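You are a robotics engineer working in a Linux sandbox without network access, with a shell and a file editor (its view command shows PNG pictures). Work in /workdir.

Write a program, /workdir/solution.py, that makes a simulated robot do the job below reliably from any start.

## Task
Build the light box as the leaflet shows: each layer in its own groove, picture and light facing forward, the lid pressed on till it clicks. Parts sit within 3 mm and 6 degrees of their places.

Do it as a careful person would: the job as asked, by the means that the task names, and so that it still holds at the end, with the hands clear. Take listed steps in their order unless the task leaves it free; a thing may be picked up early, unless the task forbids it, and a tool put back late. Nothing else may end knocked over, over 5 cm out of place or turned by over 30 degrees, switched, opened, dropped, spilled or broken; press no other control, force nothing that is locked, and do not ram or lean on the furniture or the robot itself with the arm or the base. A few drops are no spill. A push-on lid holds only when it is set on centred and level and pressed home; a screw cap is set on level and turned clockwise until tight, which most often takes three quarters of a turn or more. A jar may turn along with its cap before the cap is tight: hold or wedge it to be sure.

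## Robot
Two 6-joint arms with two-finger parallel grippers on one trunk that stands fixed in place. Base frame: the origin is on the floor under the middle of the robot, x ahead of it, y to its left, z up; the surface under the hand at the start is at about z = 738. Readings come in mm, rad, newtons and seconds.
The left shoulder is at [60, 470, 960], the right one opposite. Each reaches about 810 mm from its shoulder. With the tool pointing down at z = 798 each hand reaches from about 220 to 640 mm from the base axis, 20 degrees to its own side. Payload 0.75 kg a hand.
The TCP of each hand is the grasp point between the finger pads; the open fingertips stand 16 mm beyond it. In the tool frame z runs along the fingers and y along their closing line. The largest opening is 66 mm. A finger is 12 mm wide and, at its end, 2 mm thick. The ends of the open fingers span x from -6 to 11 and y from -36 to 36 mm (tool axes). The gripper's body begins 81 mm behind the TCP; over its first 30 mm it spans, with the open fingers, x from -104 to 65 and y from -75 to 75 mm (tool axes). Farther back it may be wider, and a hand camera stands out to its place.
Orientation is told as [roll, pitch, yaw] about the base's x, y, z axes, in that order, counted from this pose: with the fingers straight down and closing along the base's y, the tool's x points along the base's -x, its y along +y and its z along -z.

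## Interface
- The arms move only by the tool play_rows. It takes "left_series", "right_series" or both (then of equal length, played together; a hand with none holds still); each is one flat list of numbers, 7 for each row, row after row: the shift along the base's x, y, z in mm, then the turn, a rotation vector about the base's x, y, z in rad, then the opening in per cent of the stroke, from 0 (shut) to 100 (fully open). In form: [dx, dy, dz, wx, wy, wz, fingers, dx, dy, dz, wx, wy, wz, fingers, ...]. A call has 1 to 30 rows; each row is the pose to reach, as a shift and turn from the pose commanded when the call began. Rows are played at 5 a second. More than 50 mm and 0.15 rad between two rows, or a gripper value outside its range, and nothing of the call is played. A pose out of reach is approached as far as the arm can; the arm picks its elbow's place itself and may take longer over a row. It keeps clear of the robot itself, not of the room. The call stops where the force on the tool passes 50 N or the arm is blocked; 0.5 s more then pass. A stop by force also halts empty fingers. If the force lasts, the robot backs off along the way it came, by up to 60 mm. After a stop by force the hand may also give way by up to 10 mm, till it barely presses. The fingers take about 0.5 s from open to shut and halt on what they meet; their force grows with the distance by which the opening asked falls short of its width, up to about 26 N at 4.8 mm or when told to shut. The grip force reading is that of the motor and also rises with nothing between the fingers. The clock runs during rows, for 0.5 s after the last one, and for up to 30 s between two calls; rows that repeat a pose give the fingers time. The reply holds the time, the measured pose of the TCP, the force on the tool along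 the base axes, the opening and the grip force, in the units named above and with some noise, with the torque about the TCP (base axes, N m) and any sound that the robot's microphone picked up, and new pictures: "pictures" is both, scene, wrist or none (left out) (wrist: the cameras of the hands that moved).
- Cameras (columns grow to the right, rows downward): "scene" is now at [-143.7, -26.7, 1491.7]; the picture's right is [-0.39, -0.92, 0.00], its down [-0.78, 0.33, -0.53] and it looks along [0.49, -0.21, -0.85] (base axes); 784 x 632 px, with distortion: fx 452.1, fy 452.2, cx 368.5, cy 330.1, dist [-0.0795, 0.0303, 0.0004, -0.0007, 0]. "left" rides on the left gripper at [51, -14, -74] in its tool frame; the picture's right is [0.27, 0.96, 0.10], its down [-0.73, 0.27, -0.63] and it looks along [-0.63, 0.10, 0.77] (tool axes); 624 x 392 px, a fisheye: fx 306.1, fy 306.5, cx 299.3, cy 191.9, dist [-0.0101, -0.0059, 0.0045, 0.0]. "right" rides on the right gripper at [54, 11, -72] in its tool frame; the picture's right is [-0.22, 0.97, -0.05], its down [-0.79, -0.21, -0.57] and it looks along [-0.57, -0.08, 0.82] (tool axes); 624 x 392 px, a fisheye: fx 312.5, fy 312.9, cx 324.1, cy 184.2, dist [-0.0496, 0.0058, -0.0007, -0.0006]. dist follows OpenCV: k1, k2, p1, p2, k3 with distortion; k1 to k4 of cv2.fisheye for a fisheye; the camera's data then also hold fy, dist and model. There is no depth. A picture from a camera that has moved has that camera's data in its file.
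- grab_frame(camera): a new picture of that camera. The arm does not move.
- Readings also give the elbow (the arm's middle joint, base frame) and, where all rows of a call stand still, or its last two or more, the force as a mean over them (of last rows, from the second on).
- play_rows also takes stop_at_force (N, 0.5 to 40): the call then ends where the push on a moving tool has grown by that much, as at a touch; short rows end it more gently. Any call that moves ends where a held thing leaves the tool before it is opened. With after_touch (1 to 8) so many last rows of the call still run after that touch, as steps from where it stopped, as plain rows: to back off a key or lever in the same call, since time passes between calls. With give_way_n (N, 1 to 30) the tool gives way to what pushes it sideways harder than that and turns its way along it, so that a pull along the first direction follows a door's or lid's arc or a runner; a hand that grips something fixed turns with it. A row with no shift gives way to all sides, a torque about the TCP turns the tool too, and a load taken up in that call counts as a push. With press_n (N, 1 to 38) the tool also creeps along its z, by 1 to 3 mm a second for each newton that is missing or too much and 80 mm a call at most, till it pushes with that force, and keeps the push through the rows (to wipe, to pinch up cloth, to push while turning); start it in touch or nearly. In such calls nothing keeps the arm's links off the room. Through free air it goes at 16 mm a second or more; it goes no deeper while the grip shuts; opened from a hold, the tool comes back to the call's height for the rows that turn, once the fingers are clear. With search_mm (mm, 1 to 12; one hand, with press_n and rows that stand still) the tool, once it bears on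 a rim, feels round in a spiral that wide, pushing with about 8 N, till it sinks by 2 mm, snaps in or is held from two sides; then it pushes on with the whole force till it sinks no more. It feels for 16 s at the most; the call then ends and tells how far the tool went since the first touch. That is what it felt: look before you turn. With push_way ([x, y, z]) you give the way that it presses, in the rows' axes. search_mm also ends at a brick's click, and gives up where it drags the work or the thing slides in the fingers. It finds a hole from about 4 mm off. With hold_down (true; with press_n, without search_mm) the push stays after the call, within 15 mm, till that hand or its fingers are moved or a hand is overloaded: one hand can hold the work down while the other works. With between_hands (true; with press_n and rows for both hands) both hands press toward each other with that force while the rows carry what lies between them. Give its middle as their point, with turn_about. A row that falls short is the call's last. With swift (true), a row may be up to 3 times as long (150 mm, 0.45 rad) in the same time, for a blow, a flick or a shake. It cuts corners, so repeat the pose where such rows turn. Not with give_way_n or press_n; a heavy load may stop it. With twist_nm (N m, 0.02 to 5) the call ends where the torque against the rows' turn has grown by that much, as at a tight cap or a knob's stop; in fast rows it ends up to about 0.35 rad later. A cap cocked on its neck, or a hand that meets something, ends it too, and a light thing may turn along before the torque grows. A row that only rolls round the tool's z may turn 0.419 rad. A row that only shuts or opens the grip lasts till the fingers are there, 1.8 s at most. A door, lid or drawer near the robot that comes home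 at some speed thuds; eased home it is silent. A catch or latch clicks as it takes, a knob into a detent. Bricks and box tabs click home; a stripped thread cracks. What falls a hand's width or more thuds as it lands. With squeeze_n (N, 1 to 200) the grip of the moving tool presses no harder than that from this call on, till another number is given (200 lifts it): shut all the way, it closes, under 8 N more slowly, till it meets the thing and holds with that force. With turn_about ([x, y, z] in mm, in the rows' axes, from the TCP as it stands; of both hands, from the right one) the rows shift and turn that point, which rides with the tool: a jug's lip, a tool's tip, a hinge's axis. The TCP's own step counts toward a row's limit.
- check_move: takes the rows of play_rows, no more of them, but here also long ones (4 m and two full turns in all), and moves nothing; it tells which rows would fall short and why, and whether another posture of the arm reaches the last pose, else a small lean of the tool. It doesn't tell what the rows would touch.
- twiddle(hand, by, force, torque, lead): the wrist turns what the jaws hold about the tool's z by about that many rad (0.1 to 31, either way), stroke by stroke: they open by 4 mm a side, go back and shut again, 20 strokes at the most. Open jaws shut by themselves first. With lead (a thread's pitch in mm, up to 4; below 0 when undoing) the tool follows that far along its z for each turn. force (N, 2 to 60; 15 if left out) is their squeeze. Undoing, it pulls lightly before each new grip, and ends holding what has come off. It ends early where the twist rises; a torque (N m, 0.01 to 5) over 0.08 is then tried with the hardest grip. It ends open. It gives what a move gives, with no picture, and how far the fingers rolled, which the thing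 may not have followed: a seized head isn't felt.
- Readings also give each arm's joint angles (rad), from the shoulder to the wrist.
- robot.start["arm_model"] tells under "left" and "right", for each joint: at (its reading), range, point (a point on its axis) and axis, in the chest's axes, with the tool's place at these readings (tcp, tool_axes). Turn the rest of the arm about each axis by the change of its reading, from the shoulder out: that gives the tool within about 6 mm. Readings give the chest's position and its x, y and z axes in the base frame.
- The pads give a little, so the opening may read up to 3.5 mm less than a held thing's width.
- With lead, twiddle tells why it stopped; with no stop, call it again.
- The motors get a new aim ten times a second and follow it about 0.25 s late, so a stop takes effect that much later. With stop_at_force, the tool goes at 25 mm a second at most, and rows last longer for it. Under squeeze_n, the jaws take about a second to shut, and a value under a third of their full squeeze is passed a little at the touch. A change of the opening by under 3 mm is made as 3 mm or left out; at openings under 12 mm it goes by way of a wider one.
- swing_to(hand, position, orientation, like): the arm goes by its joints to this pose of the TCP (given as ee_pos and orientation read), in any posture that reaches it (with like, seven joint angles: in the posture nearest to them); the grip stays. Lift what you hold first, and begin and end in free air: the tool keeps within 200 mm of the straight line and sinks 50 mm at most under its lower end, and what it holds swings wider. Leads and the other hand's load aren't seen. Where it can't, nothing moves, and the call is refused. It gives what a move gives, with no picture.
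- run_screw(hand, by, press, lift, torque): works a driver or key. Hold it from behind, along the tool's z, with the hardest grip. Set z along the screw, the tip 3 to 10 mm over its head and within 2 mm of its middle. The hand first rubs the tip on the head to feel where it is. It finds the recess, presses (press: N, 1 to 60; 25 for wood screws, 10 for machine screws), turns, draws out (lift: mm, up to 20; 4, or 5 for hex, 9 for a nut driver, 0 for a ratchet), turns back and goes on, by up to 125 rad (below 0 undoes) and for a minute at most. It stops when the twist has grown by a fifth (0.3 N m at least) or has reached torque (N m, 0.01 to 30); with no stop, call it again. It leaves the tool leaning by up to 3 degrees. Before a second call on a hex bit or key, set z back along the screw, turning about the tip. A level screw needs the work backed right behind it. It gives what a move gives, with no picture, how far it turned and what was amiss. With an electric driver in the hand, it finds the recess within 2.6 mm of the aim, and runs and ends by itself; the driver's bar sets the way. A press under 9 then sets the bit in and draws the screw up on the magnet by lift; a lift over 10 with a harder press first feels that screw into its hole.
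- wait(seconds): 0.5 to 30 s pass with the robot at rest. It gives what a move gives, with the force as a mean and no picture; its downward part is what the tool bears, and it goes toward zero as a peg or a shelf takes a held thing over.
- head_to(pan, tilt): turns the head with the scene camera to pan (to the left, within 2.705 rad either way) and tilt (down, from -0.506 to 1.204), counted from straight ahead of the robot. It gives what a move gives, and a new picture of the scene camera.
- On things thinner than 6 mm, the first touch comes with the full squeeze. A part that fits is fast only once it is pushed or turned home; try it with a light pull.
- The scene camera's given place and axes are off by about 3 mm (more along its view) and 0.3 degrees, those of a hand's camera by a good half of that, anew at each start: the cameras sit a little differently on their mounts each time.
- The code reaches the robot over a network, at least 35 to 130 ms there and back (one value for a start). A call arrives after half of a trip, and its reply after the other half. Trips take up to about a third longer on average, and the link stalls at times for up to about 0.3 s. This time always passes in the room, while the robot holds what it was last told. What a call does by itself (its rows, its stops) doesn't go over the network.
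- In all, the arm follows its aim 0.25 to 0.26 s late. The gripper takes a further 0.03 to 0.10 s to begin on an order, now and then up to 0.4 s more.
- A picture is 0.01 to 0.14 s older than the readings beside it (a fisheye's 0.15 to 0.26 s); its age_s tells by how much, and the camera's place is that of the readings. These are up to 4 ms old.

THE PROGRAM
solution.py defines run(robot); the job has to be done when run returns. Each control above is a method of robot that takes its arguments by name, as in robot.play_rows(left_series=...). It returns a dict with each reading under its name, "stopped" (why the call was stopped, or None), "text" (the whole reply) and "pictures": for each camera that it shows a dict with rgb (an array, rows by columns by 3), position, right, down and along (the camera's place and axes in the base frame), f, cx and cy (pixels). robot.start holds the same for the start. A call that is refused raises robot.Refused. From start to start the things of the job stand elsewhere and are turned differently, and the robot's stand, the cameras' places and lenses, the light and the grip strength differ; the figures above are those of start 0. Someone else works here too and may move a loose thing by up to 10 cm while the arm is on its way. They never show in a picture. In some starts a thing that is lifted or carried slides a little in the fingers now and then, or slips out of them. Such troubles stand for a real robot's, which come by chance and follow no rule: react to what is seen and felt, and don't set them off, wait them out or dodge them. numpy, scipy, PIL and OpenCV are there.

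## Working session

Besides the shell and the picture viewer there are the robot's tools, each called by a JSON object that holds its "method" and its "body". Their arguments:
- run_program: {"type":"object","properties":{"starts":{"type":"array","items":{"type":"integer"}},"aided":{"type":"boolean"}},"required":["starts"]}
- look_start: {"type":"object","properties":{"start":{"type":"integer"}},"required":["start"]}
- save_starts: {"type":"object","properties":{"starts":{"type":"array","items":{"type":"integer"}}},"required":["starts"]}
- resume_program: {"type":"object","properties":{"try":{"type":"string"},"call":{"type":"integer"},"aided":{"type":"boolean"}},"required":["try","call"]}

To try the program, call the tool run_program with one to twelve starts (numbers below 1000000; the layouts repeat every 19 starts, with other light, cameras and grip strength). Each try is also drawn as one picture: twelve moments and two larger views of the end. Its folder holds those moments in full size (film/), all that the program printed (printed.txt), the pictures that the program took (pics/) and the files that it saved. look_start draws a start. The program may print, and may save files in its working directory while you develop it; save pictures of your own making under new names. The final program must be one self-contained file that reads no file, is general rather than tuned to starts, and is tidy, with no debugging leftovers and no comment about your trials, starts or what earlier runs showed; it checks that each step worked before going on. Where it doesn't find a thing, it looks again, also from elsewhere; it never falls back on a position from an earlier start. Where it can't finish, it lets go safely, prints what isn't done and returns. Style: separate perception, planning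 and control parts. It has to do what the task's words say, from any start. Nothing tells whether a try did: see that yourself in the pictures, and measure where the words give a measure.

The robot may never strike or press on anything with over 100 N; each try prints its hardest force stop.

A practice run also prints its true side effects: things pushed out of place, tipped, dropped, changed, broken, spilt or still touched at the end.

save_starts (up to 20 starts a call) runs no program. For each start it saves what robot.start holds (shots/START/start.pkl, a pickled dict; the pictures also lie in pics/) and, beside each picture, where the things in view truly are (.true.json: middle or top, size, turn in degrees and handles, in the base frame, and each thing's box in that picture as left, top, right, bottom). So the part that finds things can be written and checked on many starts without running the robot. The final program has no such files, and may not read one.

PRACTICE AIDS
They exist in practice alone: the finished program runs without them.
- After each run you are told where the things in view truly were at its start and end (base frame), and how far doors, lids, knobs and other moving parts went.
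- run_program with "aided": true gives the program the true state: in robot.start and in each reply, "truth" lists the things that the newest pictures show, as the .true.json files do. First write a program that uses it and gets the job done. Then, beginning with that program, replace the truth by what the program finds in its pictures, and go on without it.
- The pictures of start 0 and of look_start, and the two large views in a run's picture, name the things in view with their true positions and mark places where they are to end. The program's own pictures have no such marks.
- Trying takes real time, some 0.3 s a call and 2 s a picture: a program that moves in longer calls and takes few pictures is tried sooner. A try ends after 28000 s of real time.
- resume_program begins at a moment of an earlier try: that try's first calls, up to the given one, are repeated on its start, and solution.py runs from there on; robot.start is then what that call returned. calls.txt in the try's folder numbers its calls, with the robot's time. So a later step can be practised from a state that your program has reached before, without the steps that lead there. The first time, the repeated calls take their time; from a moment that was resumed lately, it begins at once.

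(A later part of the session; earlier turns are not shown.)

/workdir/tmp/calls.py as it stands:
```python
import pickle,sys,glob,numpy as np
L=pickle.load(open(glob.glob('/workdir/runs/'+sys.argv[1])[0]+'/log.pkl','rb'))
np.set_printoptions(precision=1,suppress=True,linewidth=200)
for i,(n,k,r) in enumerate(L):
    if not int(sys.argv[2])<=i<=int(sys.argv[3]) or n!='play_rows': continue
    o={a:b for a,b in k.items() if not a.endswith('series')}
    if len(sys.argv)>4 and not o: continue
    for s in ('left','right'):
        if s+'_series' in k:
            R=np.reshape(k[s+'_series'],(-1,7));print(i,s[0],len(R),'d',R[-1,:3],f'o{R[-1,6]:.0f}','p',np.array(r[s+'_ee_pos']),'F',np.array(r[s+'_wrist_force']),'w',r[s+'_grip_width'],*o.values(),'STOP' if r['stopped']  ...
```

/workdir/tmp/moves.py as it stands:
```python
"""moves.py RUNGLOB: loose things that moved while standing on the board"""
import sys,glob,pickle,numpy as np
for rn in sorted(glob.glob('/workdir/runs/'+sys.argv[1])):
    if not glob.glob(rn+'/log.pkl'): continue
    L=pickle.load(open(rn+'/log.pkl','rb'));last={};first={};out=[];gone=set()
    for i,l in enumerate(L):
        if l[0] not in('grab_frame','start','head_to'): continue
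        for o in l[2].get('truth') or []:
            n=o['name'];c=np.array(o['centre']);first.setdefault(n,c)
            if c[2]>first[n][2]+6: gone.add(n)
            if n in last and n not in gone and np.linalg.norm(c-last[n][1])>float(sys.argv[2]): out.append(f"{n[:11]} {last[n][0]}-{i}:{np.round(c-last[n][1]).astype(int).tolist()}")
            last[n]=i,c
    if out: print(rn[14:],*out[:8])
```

{"method": "run_program", "body": {"starts": [22,41,60,0,21,27,33,35,37,89,24,45], "aided": true}}

```text
start 22: the program ran to its end; ended at 503 s after 321 calls; force stops 0; side effects: none; picture: runs/015_start22/film.png
truly, at the start (base frame, mm): fir tree layer middle [420.0, 3.0, 800.0], turned -96.0 degrees; light panel middle [621.0, 19.0, 800.0], turned 84.0 degrees; stag layer middle [525.0, 104.0, 800.0], turned -96.0 degrees; hill layer middle [581.0, -369.0, 800.0], turned -96.0 degrees; clear pane middle [380.0, -347.0, 800.0], turned -96.0 degrees; night sky layer middle [468.0, -469.0, 800.0], turned -96.0 degrees; light box lid middle [382.0, -189.0, 765.0], turned 91.0 degrees; light box case middle [524.0, -186.0, 805.0], turned -96.0 degrees; grey project board middle [483.0, -181.0, 755.0], turned -96.0 degrees; hand wheel middle [631.0, 717.0, 779.0], turned 174.0 degrees; top plate middle [626.0, 570.0, 765.0], turned -96.0 degrees; press parts board middle [700.0, 625.0, 760.0], turned -96.0 degrees
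truly, at the end (base frame, mm): fir tree layer middle [518.0, -185.0, 809.0], turned -96.0 degrees; light panel middle [552.0, -189.0, 809.0], turned -96.0 degrees; stag layer middle [525.0, 104.0, 800.0], turned -96.0 degrees; hill layer middle [529.0, -187.0, 809.0], turned -96.0 degrees; clear pane middle [380.0, -347.0, 800.0], turned -96.0 degrees; night sky layer middle [540.0, -187.0, 809.0], turned -96.0 degrees; light box lid middle [382.0, -189.0, 765.0], turned 91.0 degrees
Not fitted: stag, pane, lid (stag: the fingers missed it)
calls 322 pics 67 real 592 cpu 33

start 41: the program ran to its end; ended at 672 s after 417 calls; force stops 0; side effects: none; picture: runs/015_start41/film.png
truly, at the start (base frame, mm): fir tree layer middle [420.0, 3.0, 800.0], turned -96.0 degrees; light panel middle [621.0, 19.0, 800.0], turned 84.0 degrees; stag layer middle [525.0, 104.0, 800.0], turned -96.0 degrees; hill layer middle [581.0, -369.0, 800.0], turned -96.0 degrees; clear pane middle [380.0, -348.0, 800.0], turned -96.0 degrees; night sky layer middle [468.0, -469.0, 800.0], turned -96.0 degrees; light box lid middle [382.0, -189.0, 765.0], turned 91.0 degrees; light box case middle [524.0, -186.0, 805.0], turned -96.0 degrees; hand wheel middle [631.0, 717.0, 779.0], turned 174.0 degrees; top plate middle [626.0, 570.0, 765.0], turned -96.0 degrees; grey project board middle [483.0, -181.0, 755.0], turned -96.0 degrees; press parts board middle [700.0, 625.0, 760.0], turned -96.0 degrees; black thumb nut middle [721.0, 702.0, 758.0], turned -96.0 degrees; pressure block middle [722.0, 566.0, 763.0], turned -58.0 degrees; light box leaflet middle [794.0, -253.0, 867.0], turned -100.0 degrees
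truly, at the end (base frame, mm): fir tree layer middle [517.0, -186.0, 809.0], turned -96.0 degrees; stag layer middle [506.0, -184.0, 809.0], turned -96.0 degrees; hill layer middle [528.0, -187.0, 809.0], turned -96.0 degrees; clear pane middle [495.0, -183.0, 809.0], turned -96.0 degrees; night sky layer middle [539.0, -188.0, 809.0], turned -96.0 degrees; light box lid middle [524.0, -186.0, 867.0], turned 84.0 degrees
The light box is built.
calls 418 pics 95 real 878 cpu 35

start 60: the program ran to its end; ended at 640 s after 422 calls; force stops 0; side effects: none; picture: runs/015_start60/film.png
truly, at the start (base frame, mm): fir tree layer middle [420.0, 3.0, 800.0], turned -96.0 degrees; light panel middle [621.0, 19.0, 800.0], turned 84.0 degrees; stag layer middle [525.0, 104.0, 800.0], turned -96.0 degrees; hill layer middle [581.0, -369.0, 800.0], turned -96.0 degrees; clear pane middle [380.0, -347.0, 800.0], turned -96.0 degrees; night sky layer middle [468.0, -469.0, 800.0], turned -96.0 degrees; light box lid middle [382.0, -189.0, 765.0], turned 91.0 degrees; light box case middle [524.0, -186.0, 805.0], turned -96.0 degrees; grey project board middle [483.0, -181.0, 755.0], turned -96.0 degrees; hand wheel middle [631.0, 717.0, 779.0], turned 174.0 degrees; top plate middle [626.0, 570.0, 765.0], turned -96.0 degrees; press parts board middle [700.0, 625.0, 760.0], turned -96.0 degrees; black thumb nut middle [721.0, 702.0, 758.0], turned -96.0 degrees; pressure block middle [722.0, 566.0, 763.0], turned -58.0 degrees
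truly, at the end (base frame, mm): fir tree layer middle [517.0, -186.0, 809.0], turned -96.0 degrees; stag layer middle [506.0, -185.0, 809.0], turned -96.0 degrees; hill layer middle [528.0, -187.0, 809.0], turned -96.0 degrees; clear pane middle [495.0, -183.0, 809.0], turned -96.0 degrees; night sky layer middle [539.0, -187.0, 809.0], turned -96.0 degrees; light box lid middle [524.0, -186.0, 867.0], turned 84.0 degrees; top plate middle [626.0, 570.0, 765.0], turned -96.0 degrees
The light box is built.
calls 423 pics 105 real 823 cpu 36

start 0: the program ran to its end; ended at 533 s after 315 calls; force stops 0; side effects: none; picture: runs/015_start0/film.png
truly, at the start (base frame, mm): fir tree layer middle [327.0, -45.0, 797.0], turned -104.0 degrees; light panel middle [515.0, -53.0, 797.0], turned 81.0 degrees; stag layer middle [452.0, 41.0, 797.0], turned -105.0 degrees; hill layer middle [435.0, -448.0, 797.0], turned -105.0 degrees; clear pane middle [237.0, -397.0, 797.0], turned -105.0 degrees; night sky layer middle [304.0, -532.0, 797.0], turned -105.0 degrees; light box lid middle [278.0, -233.0, 761.0], turned 84.0 degrees; light box case middle [408.0, -254.0, 803.0], turned -105.0 degrees; light box leaflet middle [634.0, -509.0, 875.0], turned -99.0 degrees; grey project board middle [366.0, -243.0, 751.0], turned -105.0 degrees; hand wheel middle [646.0, 620.0, 774.0], turned 167.0 degrees; top plate middle [620.0, 481.0, 760.0], turned -105.0 degrees; press parts board middle [699.0, 523.0, 756.0], turned -105.0 degrees; black thumb nut middle [730.0, 594.0, 754.0], turned -105.0 degrees; pressure block middle [711.0, 394.0, 758.0], turned -63.0 degrees
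truly, at the end (base frame, mm): fir tree layer middle [401.0, -252.0, 807.0], turned -105.0 degrees; stag layer middle [390.0, -249.0, 807.0], turned -105.0 degrees; hill layer middle [412.0, -254.0, 807.0], turned -104.0 degrees; clear pane middle [378.0, -246.0, 807.0], turned -105.0 degrees; light box lid middle [407.0, -254.0, 867.0], turned 75.0 degrees; light box leaflet middle [634.0, -509.0, 875.0], turned -99.0 degrees; light box case middle [407.0, -254.0, 803.0], turned -105.0 degrees
The light box is built.
calls 316 pics 78 real 642 cpu 28

start 21: the program ran to its end; ended at 750 s after 451 calls; force stops 0; side effects: none; picture: runs/015_start21/film.png
truly, at the start (base frame, mm): fir tree layer middle [317.0, 219.0, 798.0], turned -78.0 degrees; light panel middle [515.0, 302.0, 798.0], turned 102.0 degrees; stag layer middle [391.0, 355.0, 798.0], turned -78.0 degrees; hill layer middle [601.0, -99.0, 798.0], turned -77.0 degrees; clear pane middle [409.0, -134.0, 798.0], turned -80.0 degrees; night sky layer middle [521.0, -237.0, 798.0], turned -78.0 degrees; light box lid middle [353.0, 49.0, 761.0], turned 112.0 degrees; light box case middle [487.0, 66.0, 804.0], turned -78.0 degrees; grey project board middle [444.0, 57.0, 751.0], turned -78.0 degrees; blue t-shirt middle [698.0, 408.0, 770.0], its own corners (two of the hem, then the upper outer ends) [[622.0, 387.0, 739.0], [690.0, 411.0, 739.0], [767.0, 323.0, 739.0], [628.0, 472.0, 739.0]], the middle of its top edge [784.0, 404.0, 743.0], 21% lying open
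truly, at the end (base frame, mm): fir tree layer middle [481.0, 65.0, 808.0], turned -78.0 degrees; stag layer middle [469.0, 63.0, 808.0], turned -78.0 degrees; hill layer middle [492.0, 68.0, 808.0], turned -78.0 degrees; clear pane middle [458.0, 60.0, 808.0], turned -78.0 degrees; light box lid middle [487.0, 67.0, 869.0], turned 102.0 degrees; top plate middle [342.0, 814.0, 760.0], turned -78.0 degrees; pressure block middle [429.0, 768.0, 758.0], turned -71.0 degrees; foil roll middle [491.0, 847.0, 771.0], turned -168.0 degrees; press parts board middle [395.0, 890.0, 756.0], turned -78.0 degrees
The light box is built.
calls 452 pics 99 real 968 cpu 39

start 27: the program ran to its end; ended at 617 s after 431 calls; force stops 0; side effects: none; picture: runs/015_start27/film.png
truly, at the start (base frame, mm): fir tree layer middle [392.0, 144.0, 804.0], turned -84.0 degrees; light panel middle [588.0, 202.0, 804.0], turned 96.0 degrees; stag layer middle [479.0, 267.0, 804.0], turned -84.0 degrees; hill layer middle [631.0, -192.0, 804.0], turned -84.0 degrees; clear pane middle [429.0, -213.0, 804.0], turned -84.0 degrees; night sky layer middle [541.0, -316.0, 804.0], turned -84.0 degrees; light box lid middle [412.0, -21.0, 768.0], turned 107.0 degrees; light box case middle [536.0, -22.0, 809.0], turned -84.0 degrees; grey project board middle [493.0, -26.0, 758.0], turned -84.0 degrees
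truly, at the end (base frame, mm): fir tree layer middle [529.0, -23.0, 813.0], turned -84.0 degrees; stag layer middle [518.0, -24.0, 813.0], turned -84.0 degrees; hill layer middle [540.0, -22.0, 813.0], turned -84.0 degrees; clear pane middle [506.0, -26.0, 813.0], turned -84.0 degrees; light box lid middle [535.0, -22.0, 872.0], turned 96.0 degrees; top plate middle [476.0, 740.0, 767.0], turned -84.0 degrees; pressure block middle [563.0, 742.0, 765.0], turned -98.0 degrees; hand wheel middle [451.0, 881.0, 781.0], turned -174.0 degrees
The light box is built.
calls 432 pics 112 real 882 cpu 37

start 33: the program ran to its end; ended at 689 s after 415 calls; force stops 0; side effects: none; picture: runs/015_start33/film.png
truly, at the start (base frame, mm): fir tree layer middle [349.0, 167.0, 808.0], turned -79.0 degrees; light panel middle [544.0, 241.0, 808.0], turned 100.0 degrees; stag layer middle [429.0, 297.0, 808.0], turned -80.0 degrees; hill layer middle [614.0, -150.0, 808.0], turned -79.0 degrees; clear pane middle [417.0, -187.0, 808.0], turned -80.0 degrees; night sky layer middle [532.0, -281.0, 808.0], turned -80.0 degrees; light box lid middle [374.0, -12.0, 772.0], turned 100.0 degrees; light box case middle [509.0, 13.0, 813.0], turned -80.0 degrees; grey project board middle [467.0, 5.0, 762.0], turned -80.0 degrees
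truly, at the end (base frame, mm): fir tree layer middle [502.0, 12.0, 817.0], turned -80.0 degrees; stag layer middle [491.0, 11.0, 817.0], turned -80.0 degrees; hill layer middle [514.0, 15.0, 817.0], turned -80.0 degrees; clear pane middle [480.0, 9.0, 817.0], turned -79.0 degrees; night sky layer middle [525.0, 17.0, 817.0], turned -80.0 degrees; light box lid middle [509.0, 14.0, 876.0], turned 100.0 degrees; top plate middle [396.0, 775.0, 769.0], turned -80.0 degrees; pressure block middle [488.0, 744.0, 768.0], turned -48.0 degrees; hand wheel middle [363.0, 901.0, 782.0], turned -170.0 degrees; press parts board middle [445.0, 840.0, 765.0], turned -80.0 degrees; foil roll middle [528.0, 799.0, 779.0], turned -170.0 degrees
The light box is built.
calls 416 pics 90 real 858 cpu 36

start 35: the program ran to its end; ended at 623 s after 405 calls; force stops 0; side effects: none; picture: runs/015_start35/film.png
truly, at the start (base frame, mm): fir tree layer middle [433.0, 98.0, 791.0], turned -92.0 degrees; light panel middle [640.0, 130.0, 791.0], turned 88.0 degrees; stag layer middle [539.0, 211.0, 791.0], turned -92.0 degrees; hill layer middle [627.0, -276.0, 791.0], turned -92.0 degrees; clear pane middle [417.0, -268.0, 791.0], turned -92.0 degrees; night sky layer middle [518.0, -388.0, 791.0], turned -92.0 degrees; light box lid middle [417.0, -73.0, 755.0], turned -78.0 degrees; light box case middle [555.0, -90.0, 797.0], turned -92.0 degrees; grey project board middle [512.0, -88.0, 745.0], turned -92.0 degrees
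truly, at the end (base frame, mm): fir tree layer middle [548.0, -89.0, 801.0], turned -92.0 degrees; stag layer middle [536.0, -89.0, 801.0], turned -92.0 degrees; hill layer middle [560.0, -89.0, 801.0], turned -92.0 degrees; clear pane middle [524.0, -89.0, 801.0], turned -92.0 degrees; light box lid middle [555.0, -90.0, 861.0], turned -92.0 degrees; top plate middle [601.0, 672.0, 754.0], turned -92.0 degrees
The light box is built.
calls 406 pics 91 real 805 cpu 34

start 37: the program ran to its end; ended at 627 s after 395 calls; force stops 0; side effects: none; picture: runs/015_start37/film.png
truly, at the start (base frame, mm): fir tree layer middle [359.0, 88.0, 796.0], turned -78.0 degrees; light panel middle [550.0, 168.0, 796.0], turned 102.0 degrees; stag layer middle [431.0, 219.0, 796.0], turned -78.0 degrees; hill layer middle [632.0, -218.0, 796.0], turned -78.0 degrees; clear pane middle [438.0, -260.0, 796.0], turned -78.0 degrees; night sky layer middle [554.0, -350.0, 796.0], turned -78.0 degrees; light box lid middle [396.0, -87.0, 761.0], turned 111.0 degrees; light box case middle [522.0, -59.0, 802.0], turned -78.0 degrees; grey project board middle [481.0, -68.0, 751.0], turned -78.0 degrees
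truly, at the end (base frame, mm): fir tree layer middle [516.0, -60.0, 805.0], turned -78.0 degrees; stag layer middle [505.0, -63.0, 805.0], turned -78.0 degrees; hill layer middle [527.0, -59.0, 805.0], turned -78.0 degrees; clear pane middle [494.0, -66.0, 805.0], turned -78.0 degrees; light box lid middle [522.0, -59.0, 864.0], turned 102.0 degrees; top plate middle [354.0, 742.0, 757.0], turned -90.0 degrees; pressure block middle [473.0, 708.0, 757.0], turned -72.0 degrees; press parts board middle [433.0, 766.0, 754.0], turned -78.0 degrees; foil roll middle [519.0, 727.0, 768.0], turned -168.0 degrees; black thumb nut middle [430.0, 837.0, 753.0], turned -78.0 degrees; black thumb nut middle [494.0, 851.0, 753.0], turned -78.0 degrees
The light box is built.
calls 396 pics 93 real 804 cpu 31

start 89: the program ran to its end; ended at 833 s after 521 calls; force stops 0; side effects: none; picture: runs/015_start89/film.png
truly, at the start (base frame, mm): fir tree layer middle [416.0, 181.0, 806.0], turned -80.0 degrees; light panel middle [620.0, 256.0, 806.0], turned 100.0 degrees; stag layer middle [500.0, 316.0, 806.0], turned -80.0 degrees; hill layer middle [692.0, -157.0, 806.0], turned -80.0 degrees; clear pane middle [479.0, -187.0, 806.0], turned -80.0 degrees; night sky layer middle [605.0, -294.0, 806.0], turned -80.0 degrees; light box lid middle [430.0, -4.0, 768.0], turned 77.0 degrees; top plate middle [474.0, 779.0, 764.0], turned -80.0 degrees; hand wheel middle [444.0, 905.0, 777.0], turned -170.0 degrees; press parts board middle [524.0, 844.0, 760.0], turned -80.0 degrees; pressure block middle [555.0, 782.0, 763.0], turned -32.0 degrees; black thumb nut middle [524.0, 914.0, 759.0], turned -80.0 degrees; foil roll middle [608.0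, 801.0, 774.0], turned -170.0 degrees
truly, at the end (base frame, mm): fir tree layer middle [573.0, 16.0, 816.0], turned -80.0 degrees; stag layer middle [560.0, 14.0, 816.0], turned -80.0 degrees; hill layer middle [585.0, 17.0, 816.0], turned -80.0 degrees; clear pane middle [548.0, 12.0, 816.0], turned -80.0 degrees; night sky layer middle [596.0, 20.0, 816.0], turned -80.0 degrees; light box lid middle [580.0, 17.0, 878.0], turned 100.0 degrees; top plate middle [474.0, 779.0, 764.0], turned -80.0 degrees; pressure block middle [555.0, 782.0, 763.0], turned -32.0 degrees; hand wheel middle [444.0, 905.0, 777.0], turned -170.0 degrees
The light box is built.
calls 522 pics 115 real 1065 cpu 45

start 24: the program ran to its end; ended at 487 s after 314 calls; force stops 0; side effects: none; picture: runs/015_start24/film.png
truly, at the start (base frame, mm): fir tree layer middle [322.0, 18.0, 788.0], turned -94.0 degrees; light panel middle [523.0, 41.0, 788.0], turned 86.0 degrees; stag layer middle [429.0, 123.0, 788.0], turned -94.0 degrees; hill layer middle [496.0, -350.0, 788.0], turned -94.0 degrees; clear pane middle [293.0, -334.0, 788.0], turned -94.0 degrees; night sky layer middle [385.0, -454.0, 788.0], turned -94.0 degrees; light box lid middle [298.0, -157.0, 753.0], turned 86.0 degrees; light box case middle [433.0, -167.0, 794.0], turned -94.0 degrees; grey project board middle [391.0, -164.0, 743.0], turned -94.0 degrees
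truly, at the end (base frame, mm): fir tree layer middle [427.0, -167.0, 797.0], turned -94.0 degrees; stag layer middle [416.0, -167.0, 797.0], turned -94.0 degrees; hill layer middle [437.0, -168.0, 797.0], turned -94.0 degrees; clear pane middle [404.0, -165.0, 797.0], turned -94.0 degrees; light box lid middle [433.0, -168.0, 856.0], turned 86.0 degrees; top plate middle [519.0, 598.0, 750.0], turned -94.0 degrees; hand wheel middle [520.0, 728.0, 763.0], turned 176.0 degrees; pressure block middle [580.0, 551.0, 749.0], turned -104.0 degrees; press parts board middle [583.0, 649.0, 747.0], turned -94.0 degrees
The light box is built.
calls 315 pics 78 real 644 cpu 32

start 45: the program ran to its end; ended at 542 s after 349 calls; force stops 0; side effects: none; picture: runs/015_start45/film.png
truly, at the start (base frame, mm): fir tree layer middle [368.0, 13.0, 805.0], turned -103.0 degrees; light panel middle [578.0, 3.0, 805.0], turned 77.0 degrees; stag layer middle [494.0, 102.0, 805.0], turned -103.0 degrees; hill layer middle [484.0, -394.0, 805.0], turned -104.0 degrees; clear pane middle [278.0, -345.0, 805.0], turned -103.0 degrees; night sky layer middle [354.0, -483.0, 805.0], turned -103.0 degrees; light box lid middle [325.0, -157.0, 769.0], turned 72.0 degrees; light box case middle [450.0, -197.0, 811.0], turned -103.0 degrees; grey project board middle [407.0, -186.0, 759.0], turned -103.0 degrees; light box leaflet middle [712.0, -383.0, 878.0], turned -97.0 degrees
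truly, at the end (base frame, mm): fir tree layer middle [443.0, -194.0, 815.0], turned -104.0 degrees; stag layer middle [432.0, -192.0, 815.0], turned -104.0 degrees; hill layer middle [454.0, -197.0, 815.0], turned -103.0 degrees; clear pane middle [420.0, -190.0, 815.0], turned -104.0 degrees; light box lid middle [449.0, -197.0, 876.0], turned 76.0 degrees
The light box is built.
calls 350 pics 88 real 690 cpu 31
```

```bash
cd /workdir; rm -rf old/src_015; cp -r src old/src_015; python3 tmp/audit.py '015_*' 5; python3 tmp/moves.py '015_*' 5
```

```text
0 z 0.2 -0.4 0.3 0.1 0.4 0.9 1.0 miss 15 press 8 15 22 snap #302 moved
     #234 right hand out of reach, approached as far as the arm can: row 8 (row 8: the arm would meet the robot's body; short
     #235 right hand out of reach, approached as far as the arm can: row 1 (row 1: the arm would meet the robot's body; short
     #236 right hand out of reach, approached as far as the arm can: row 1 (row 1: the arm would meet the robot's body; short
21 z 0.6 -0.8 0.8 0.5 0.4 1.1 1.0 miss 19 press 8 15 22 29 snap #438 moved
     #140 TROUBLE hill the fingers met something
     #180 TROUBLE hill the fingers met something
     #206 TROUBLE hill the fingers met something
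22 z -0.0 -0.9 0.2 0.4 miss 9 press snap moved
     #232 TROUBLE stag the fingers missed it
     #253 TROUBLE stag the fingers missed it
     #274 TROUBLE stag the fingers missed it
     #295 TROUBLE stag the fingers missed it
     #316 TROUBLE stag the fingers missed it
24 z -0.1 0.4 0.1 0.1 0.1 0.9 -0.0 miss 14 press 8 15 snap #302 moved
27 z 0.3 -1.1 0.4 0.9 0.9 0.9 0.8 miss 26 press 8 15 22 snap #417 moved 246-250:[1, -5, 5] 254-256:[-1, 4, -5]
33 z -0.2 -1.2 -0.0 0.1 -0.0 0.6 1.1 miss 16 press 8 15 22 snap #402 moved
     #160 TROUBLE hill the fingers met something
     #224 TROUBLE fir the fingers missed it
35 z 0.1 -0.6 0.1 0.1 0.0 0.7 1.1 miss 16 press 8 15 22 29 snap #391 moved
     #43 TROUBLE panel the fingers met something
37 z -0.1 -0.8 0.4 0.1 -0.0 0.7 0.7 miss 19 press 8 snap #381 moved
41 z 0.0 -0.0 0.5 0.1 0.2 0.9 0.8 miss 18 press 8 snap #404 moved
     #262 TROUBLE stag the fingers met something
45 z -0.3 -0.3 0.0 0.1 0.1 0.6 0.9 miss 17 press 8 15 snap #336 moved
60 z -0.2 0.2 0.3 0.1 0.2 0.8 0.9 miss 23 press 8 snap #409 moved
     #269 TROUBLE stag the fingers missed it
89 z -0.1 -1.5 0.3 0.1 0.0 0.7 0.8 miss 20 press 8 15 22 snap #508 moved
     #168 TROUBLE hill the fingers met something
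     #192 TROUBLE hill the fingers met something
     #248 TROUBLE hill the fingers met something
     #271 TROUBLE hill the fingers met something
015_start27 light box c 246-250:[1, -5, 5] light box c 254-256:[-1, 4, -5]
015_start37 black thumb 5-5:[64, 14, 0] black thumb 5-7:[-64, -14, 0] black thumb 7-7:[64, 14, 0] black thumb 7-198:[-64, -14, 0] black thumb 198-198:[64, 14, 0] black thumb 198-201:[-64, -14, 0] black thumb 355-355:[64, 14, 0]
```

```bash
cd /workdir && n(){ grep -v 'force on the tool changed' runs/015_start$1/notes.txt | awk -v a=$2 -v b=$3 '{i=substr($1,2)+0; if(i>=a&&i<=b) print}' | cut -c1-130; python3 tmp/calls.py 015_start$1 $4 $3; }; n 22 216 232 224; n 21 120 140 130; n 89 150 168 158; n 35 26 43 33
```

```text
#218 seated fir [ 0.4 ]
#218 plan stag L(y25 z90 l40^)R(y-25 z91 l-30^)
#232 TROUBLE stag the fingers missed it
226 l 4 d [ -3.5   1.9 -40.4] o42 p [531.4 134.4 870.2] F [ 2.5 -2.3  4.7] w 27.6 
228 l 8 d [  5.   -1.8 -28. ] o42 p [533.  133.9 837.3] F [-6.5  3.  -0.5] w 27.6 13.507673304948892 STOP
229 l 3 d [0. 0. 0.] o0 p [533.  133.8 838.9] F [-13.9   6.3   0.4] w 0.0 200 
230 l 3 d [0. 0. 0.] o42 p [533.4 133.7 838.8] F [ 2.  -0.5  1. ] w 27.9 
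231 l 5 d [-2.  -0.  64.5] o42 p [529.7 134.8 882.8] F [-1.  -0.4 -7.5] w 27.9 
#123 seated night [ -0.8 ]
#123 plan hill R(y-48 z93 l-40^ s-1)L(y0 z95 l30^)
#140 TROUBLE hill the fingers met something
131 r 3 d [ -0.1   9.4 -35.9] o49 p [ 614.2 -140.5  862.5] F [12.4  3.9 -1.1] w 33.0 
133 r 4 d [  6.6  -1.5 -23.9] o49 p [ 616.9 -139.9  857.9] F [18.2  6.  -0.5] w 33.0 24.0 STOP
134 r 2 d [  0.   -0.4 -17.2] o49 p [ 614.8 -141.2  847. ] F [-9.2 -3.9  1.7] w 33.0 
135 r 2 d [ 1.9  0.6 -5.5] o49 p [ 617.  -139.9  845.5] F [-30.4  -8.9   2.2] w 33.0 28.0 
136 r 2 d [-0.2 -0.3 -0.8] o49 p [ 616.8 -140.5  840.5] F [1.4 0.6 2.1] w 33.0 
137 r 2 d [ 1.4 -1.6  0.8] o49 p [ 617.1 -141.5  838.5] F [22.7  6.8  0.1] w 33.0 28.0 STOP
138 r 3 d [0. 0. 0.] o49 p [ 617.  -141.5  838.4] F [22.2  7.5 -0.6] w 33.0 
139 r 5 d [-1.1  0.4 72.9] o49 p [ 616.6 -140.7  894.6] F [13.6  4.8 -5.7] w 33.0 
#154 seated night [ -1.5 ]
#154 plan hill R(y-48 z100 l-20^ s-29)L(y25 z94 l56^)
#168 TROUBLE hill the fingers met something
158 r 13 d [78.8 24.3 19. ] o100 p [ 696.  -205.8  916.5] F [-25.6  -9.4  -2.2] w 65.9 
161 r 3 d [  5.9   3.1 -24.6] o69 p [ 702.1 -202.2  893.1] F [-4.9 -1.9  2.7] w 45.8 
163 r 9 d [ -2.6  -1.3 -38.8] o69 p [ 700.4 -202.8  876.8] F [26.8  7.4 -1.3] w 45.8 24.0 STOP
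164 r 2 d [ 0.9  0.7 10.3] o69 p [ 701.8 -202.5  884. ] F [25.2  8.  -2.4] w 45.8 
165 r 6 d [ -2.9  -1.8 -49.2] o69 p [ 703.1 -201.3  897.5] F [-14.   -4.    1.3] w 45.8 28.0 STOP
166 r 3 d [0. 0. 0.] o69 p [ 703.2 -201.3  897.2] F [10.9  3.4  4.8] w 45.8 
167 r 2 d [-4.5 -2.8 27.8] o69 p [ 697.3 -204.2  897.6] F [30.2  9.6 -2. ] w 45.8 
#27 survey 6
#27 plan panel L(y-60 z83 l-55^)R(y0 z95 l30^)L(y-30 z9 l-135^)R(y-25 z92 l-48^)
#43 TROUBLE panel the fingers met something
34 l 3 d [ -9.1 -31.4  -4. ] o42 p [635.6 219.2 815.5] F [13.7 -2.5  0.8] w 27.9 
36 l 8 d [  2.4 -33.   35.7] o42 p [635.2 218.  816.3] F [-22.5   3.1   1.8] w 27.9 24.0 STOP
37 l 2 d [-2.  -4.5 -2.5] o42 p [634.  213.4 813.9] F [18.3 -2.1 -0.4] w 27.9 
38 l 7 d [  1.8 -28.5  24.5] o42 p [633.8 191.8 824.6] F [-28.9   5.    3.2] w 27.9 28.0 STOP
39 l 2 d [ 0.3 -3.2 11.1] o42 p [633.  191.8 822. ] F [ 7.7 -0.7 -3. ] w 27.9 
40 l 3 d [-0.8 -3.  -2.2] o42 p [631.8 189.5 817.4] F [26.4 -5.1 -5.7] w 27.9 28.0 
41 l 3 d [0. 0. 0.] o42 p [631.9 189.2 817.1] F [31.9 -5.5 -6.9] w 27.9 
42 l 4 d [ 9.7 51.6  2.8] o42 p [638.5 237.6 814.5] F [13.1 -2.2 -7.7] w 27.9 
```

```bash
cd /workdir && ls && wc -l src/*.py && cat mk.sh
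```

```text
mk.sh
old
pics
runs
shots
solution.py
src
start0
tmp
  193 src/a_geometry.py
  240 src/b_models.py
  321 src/c_vision.py
   88 src/d_survey.py
  238 src/e_measure.py
  300 src/f_planning.py
  183 src/g_control.py
  376 src/h_job.py
   46 src/z_dev.py
 1985 total
#!/bin/sh
# mk.sh [RUNDIR CALL] : dev build, optionally for resume_program
cd /workdir; cat src/[a-h]_*.py src/z_dev.py > solution.py
if [ -n "$1" ]; then echo "RESUME = ('/workdir/runs/$1/log.pkl', $2)" >> solution.py; else echo "RESUME = None" >> solution.py; fi
python3 -c "import ast;ast.parse(open('solution.py').read())"
```

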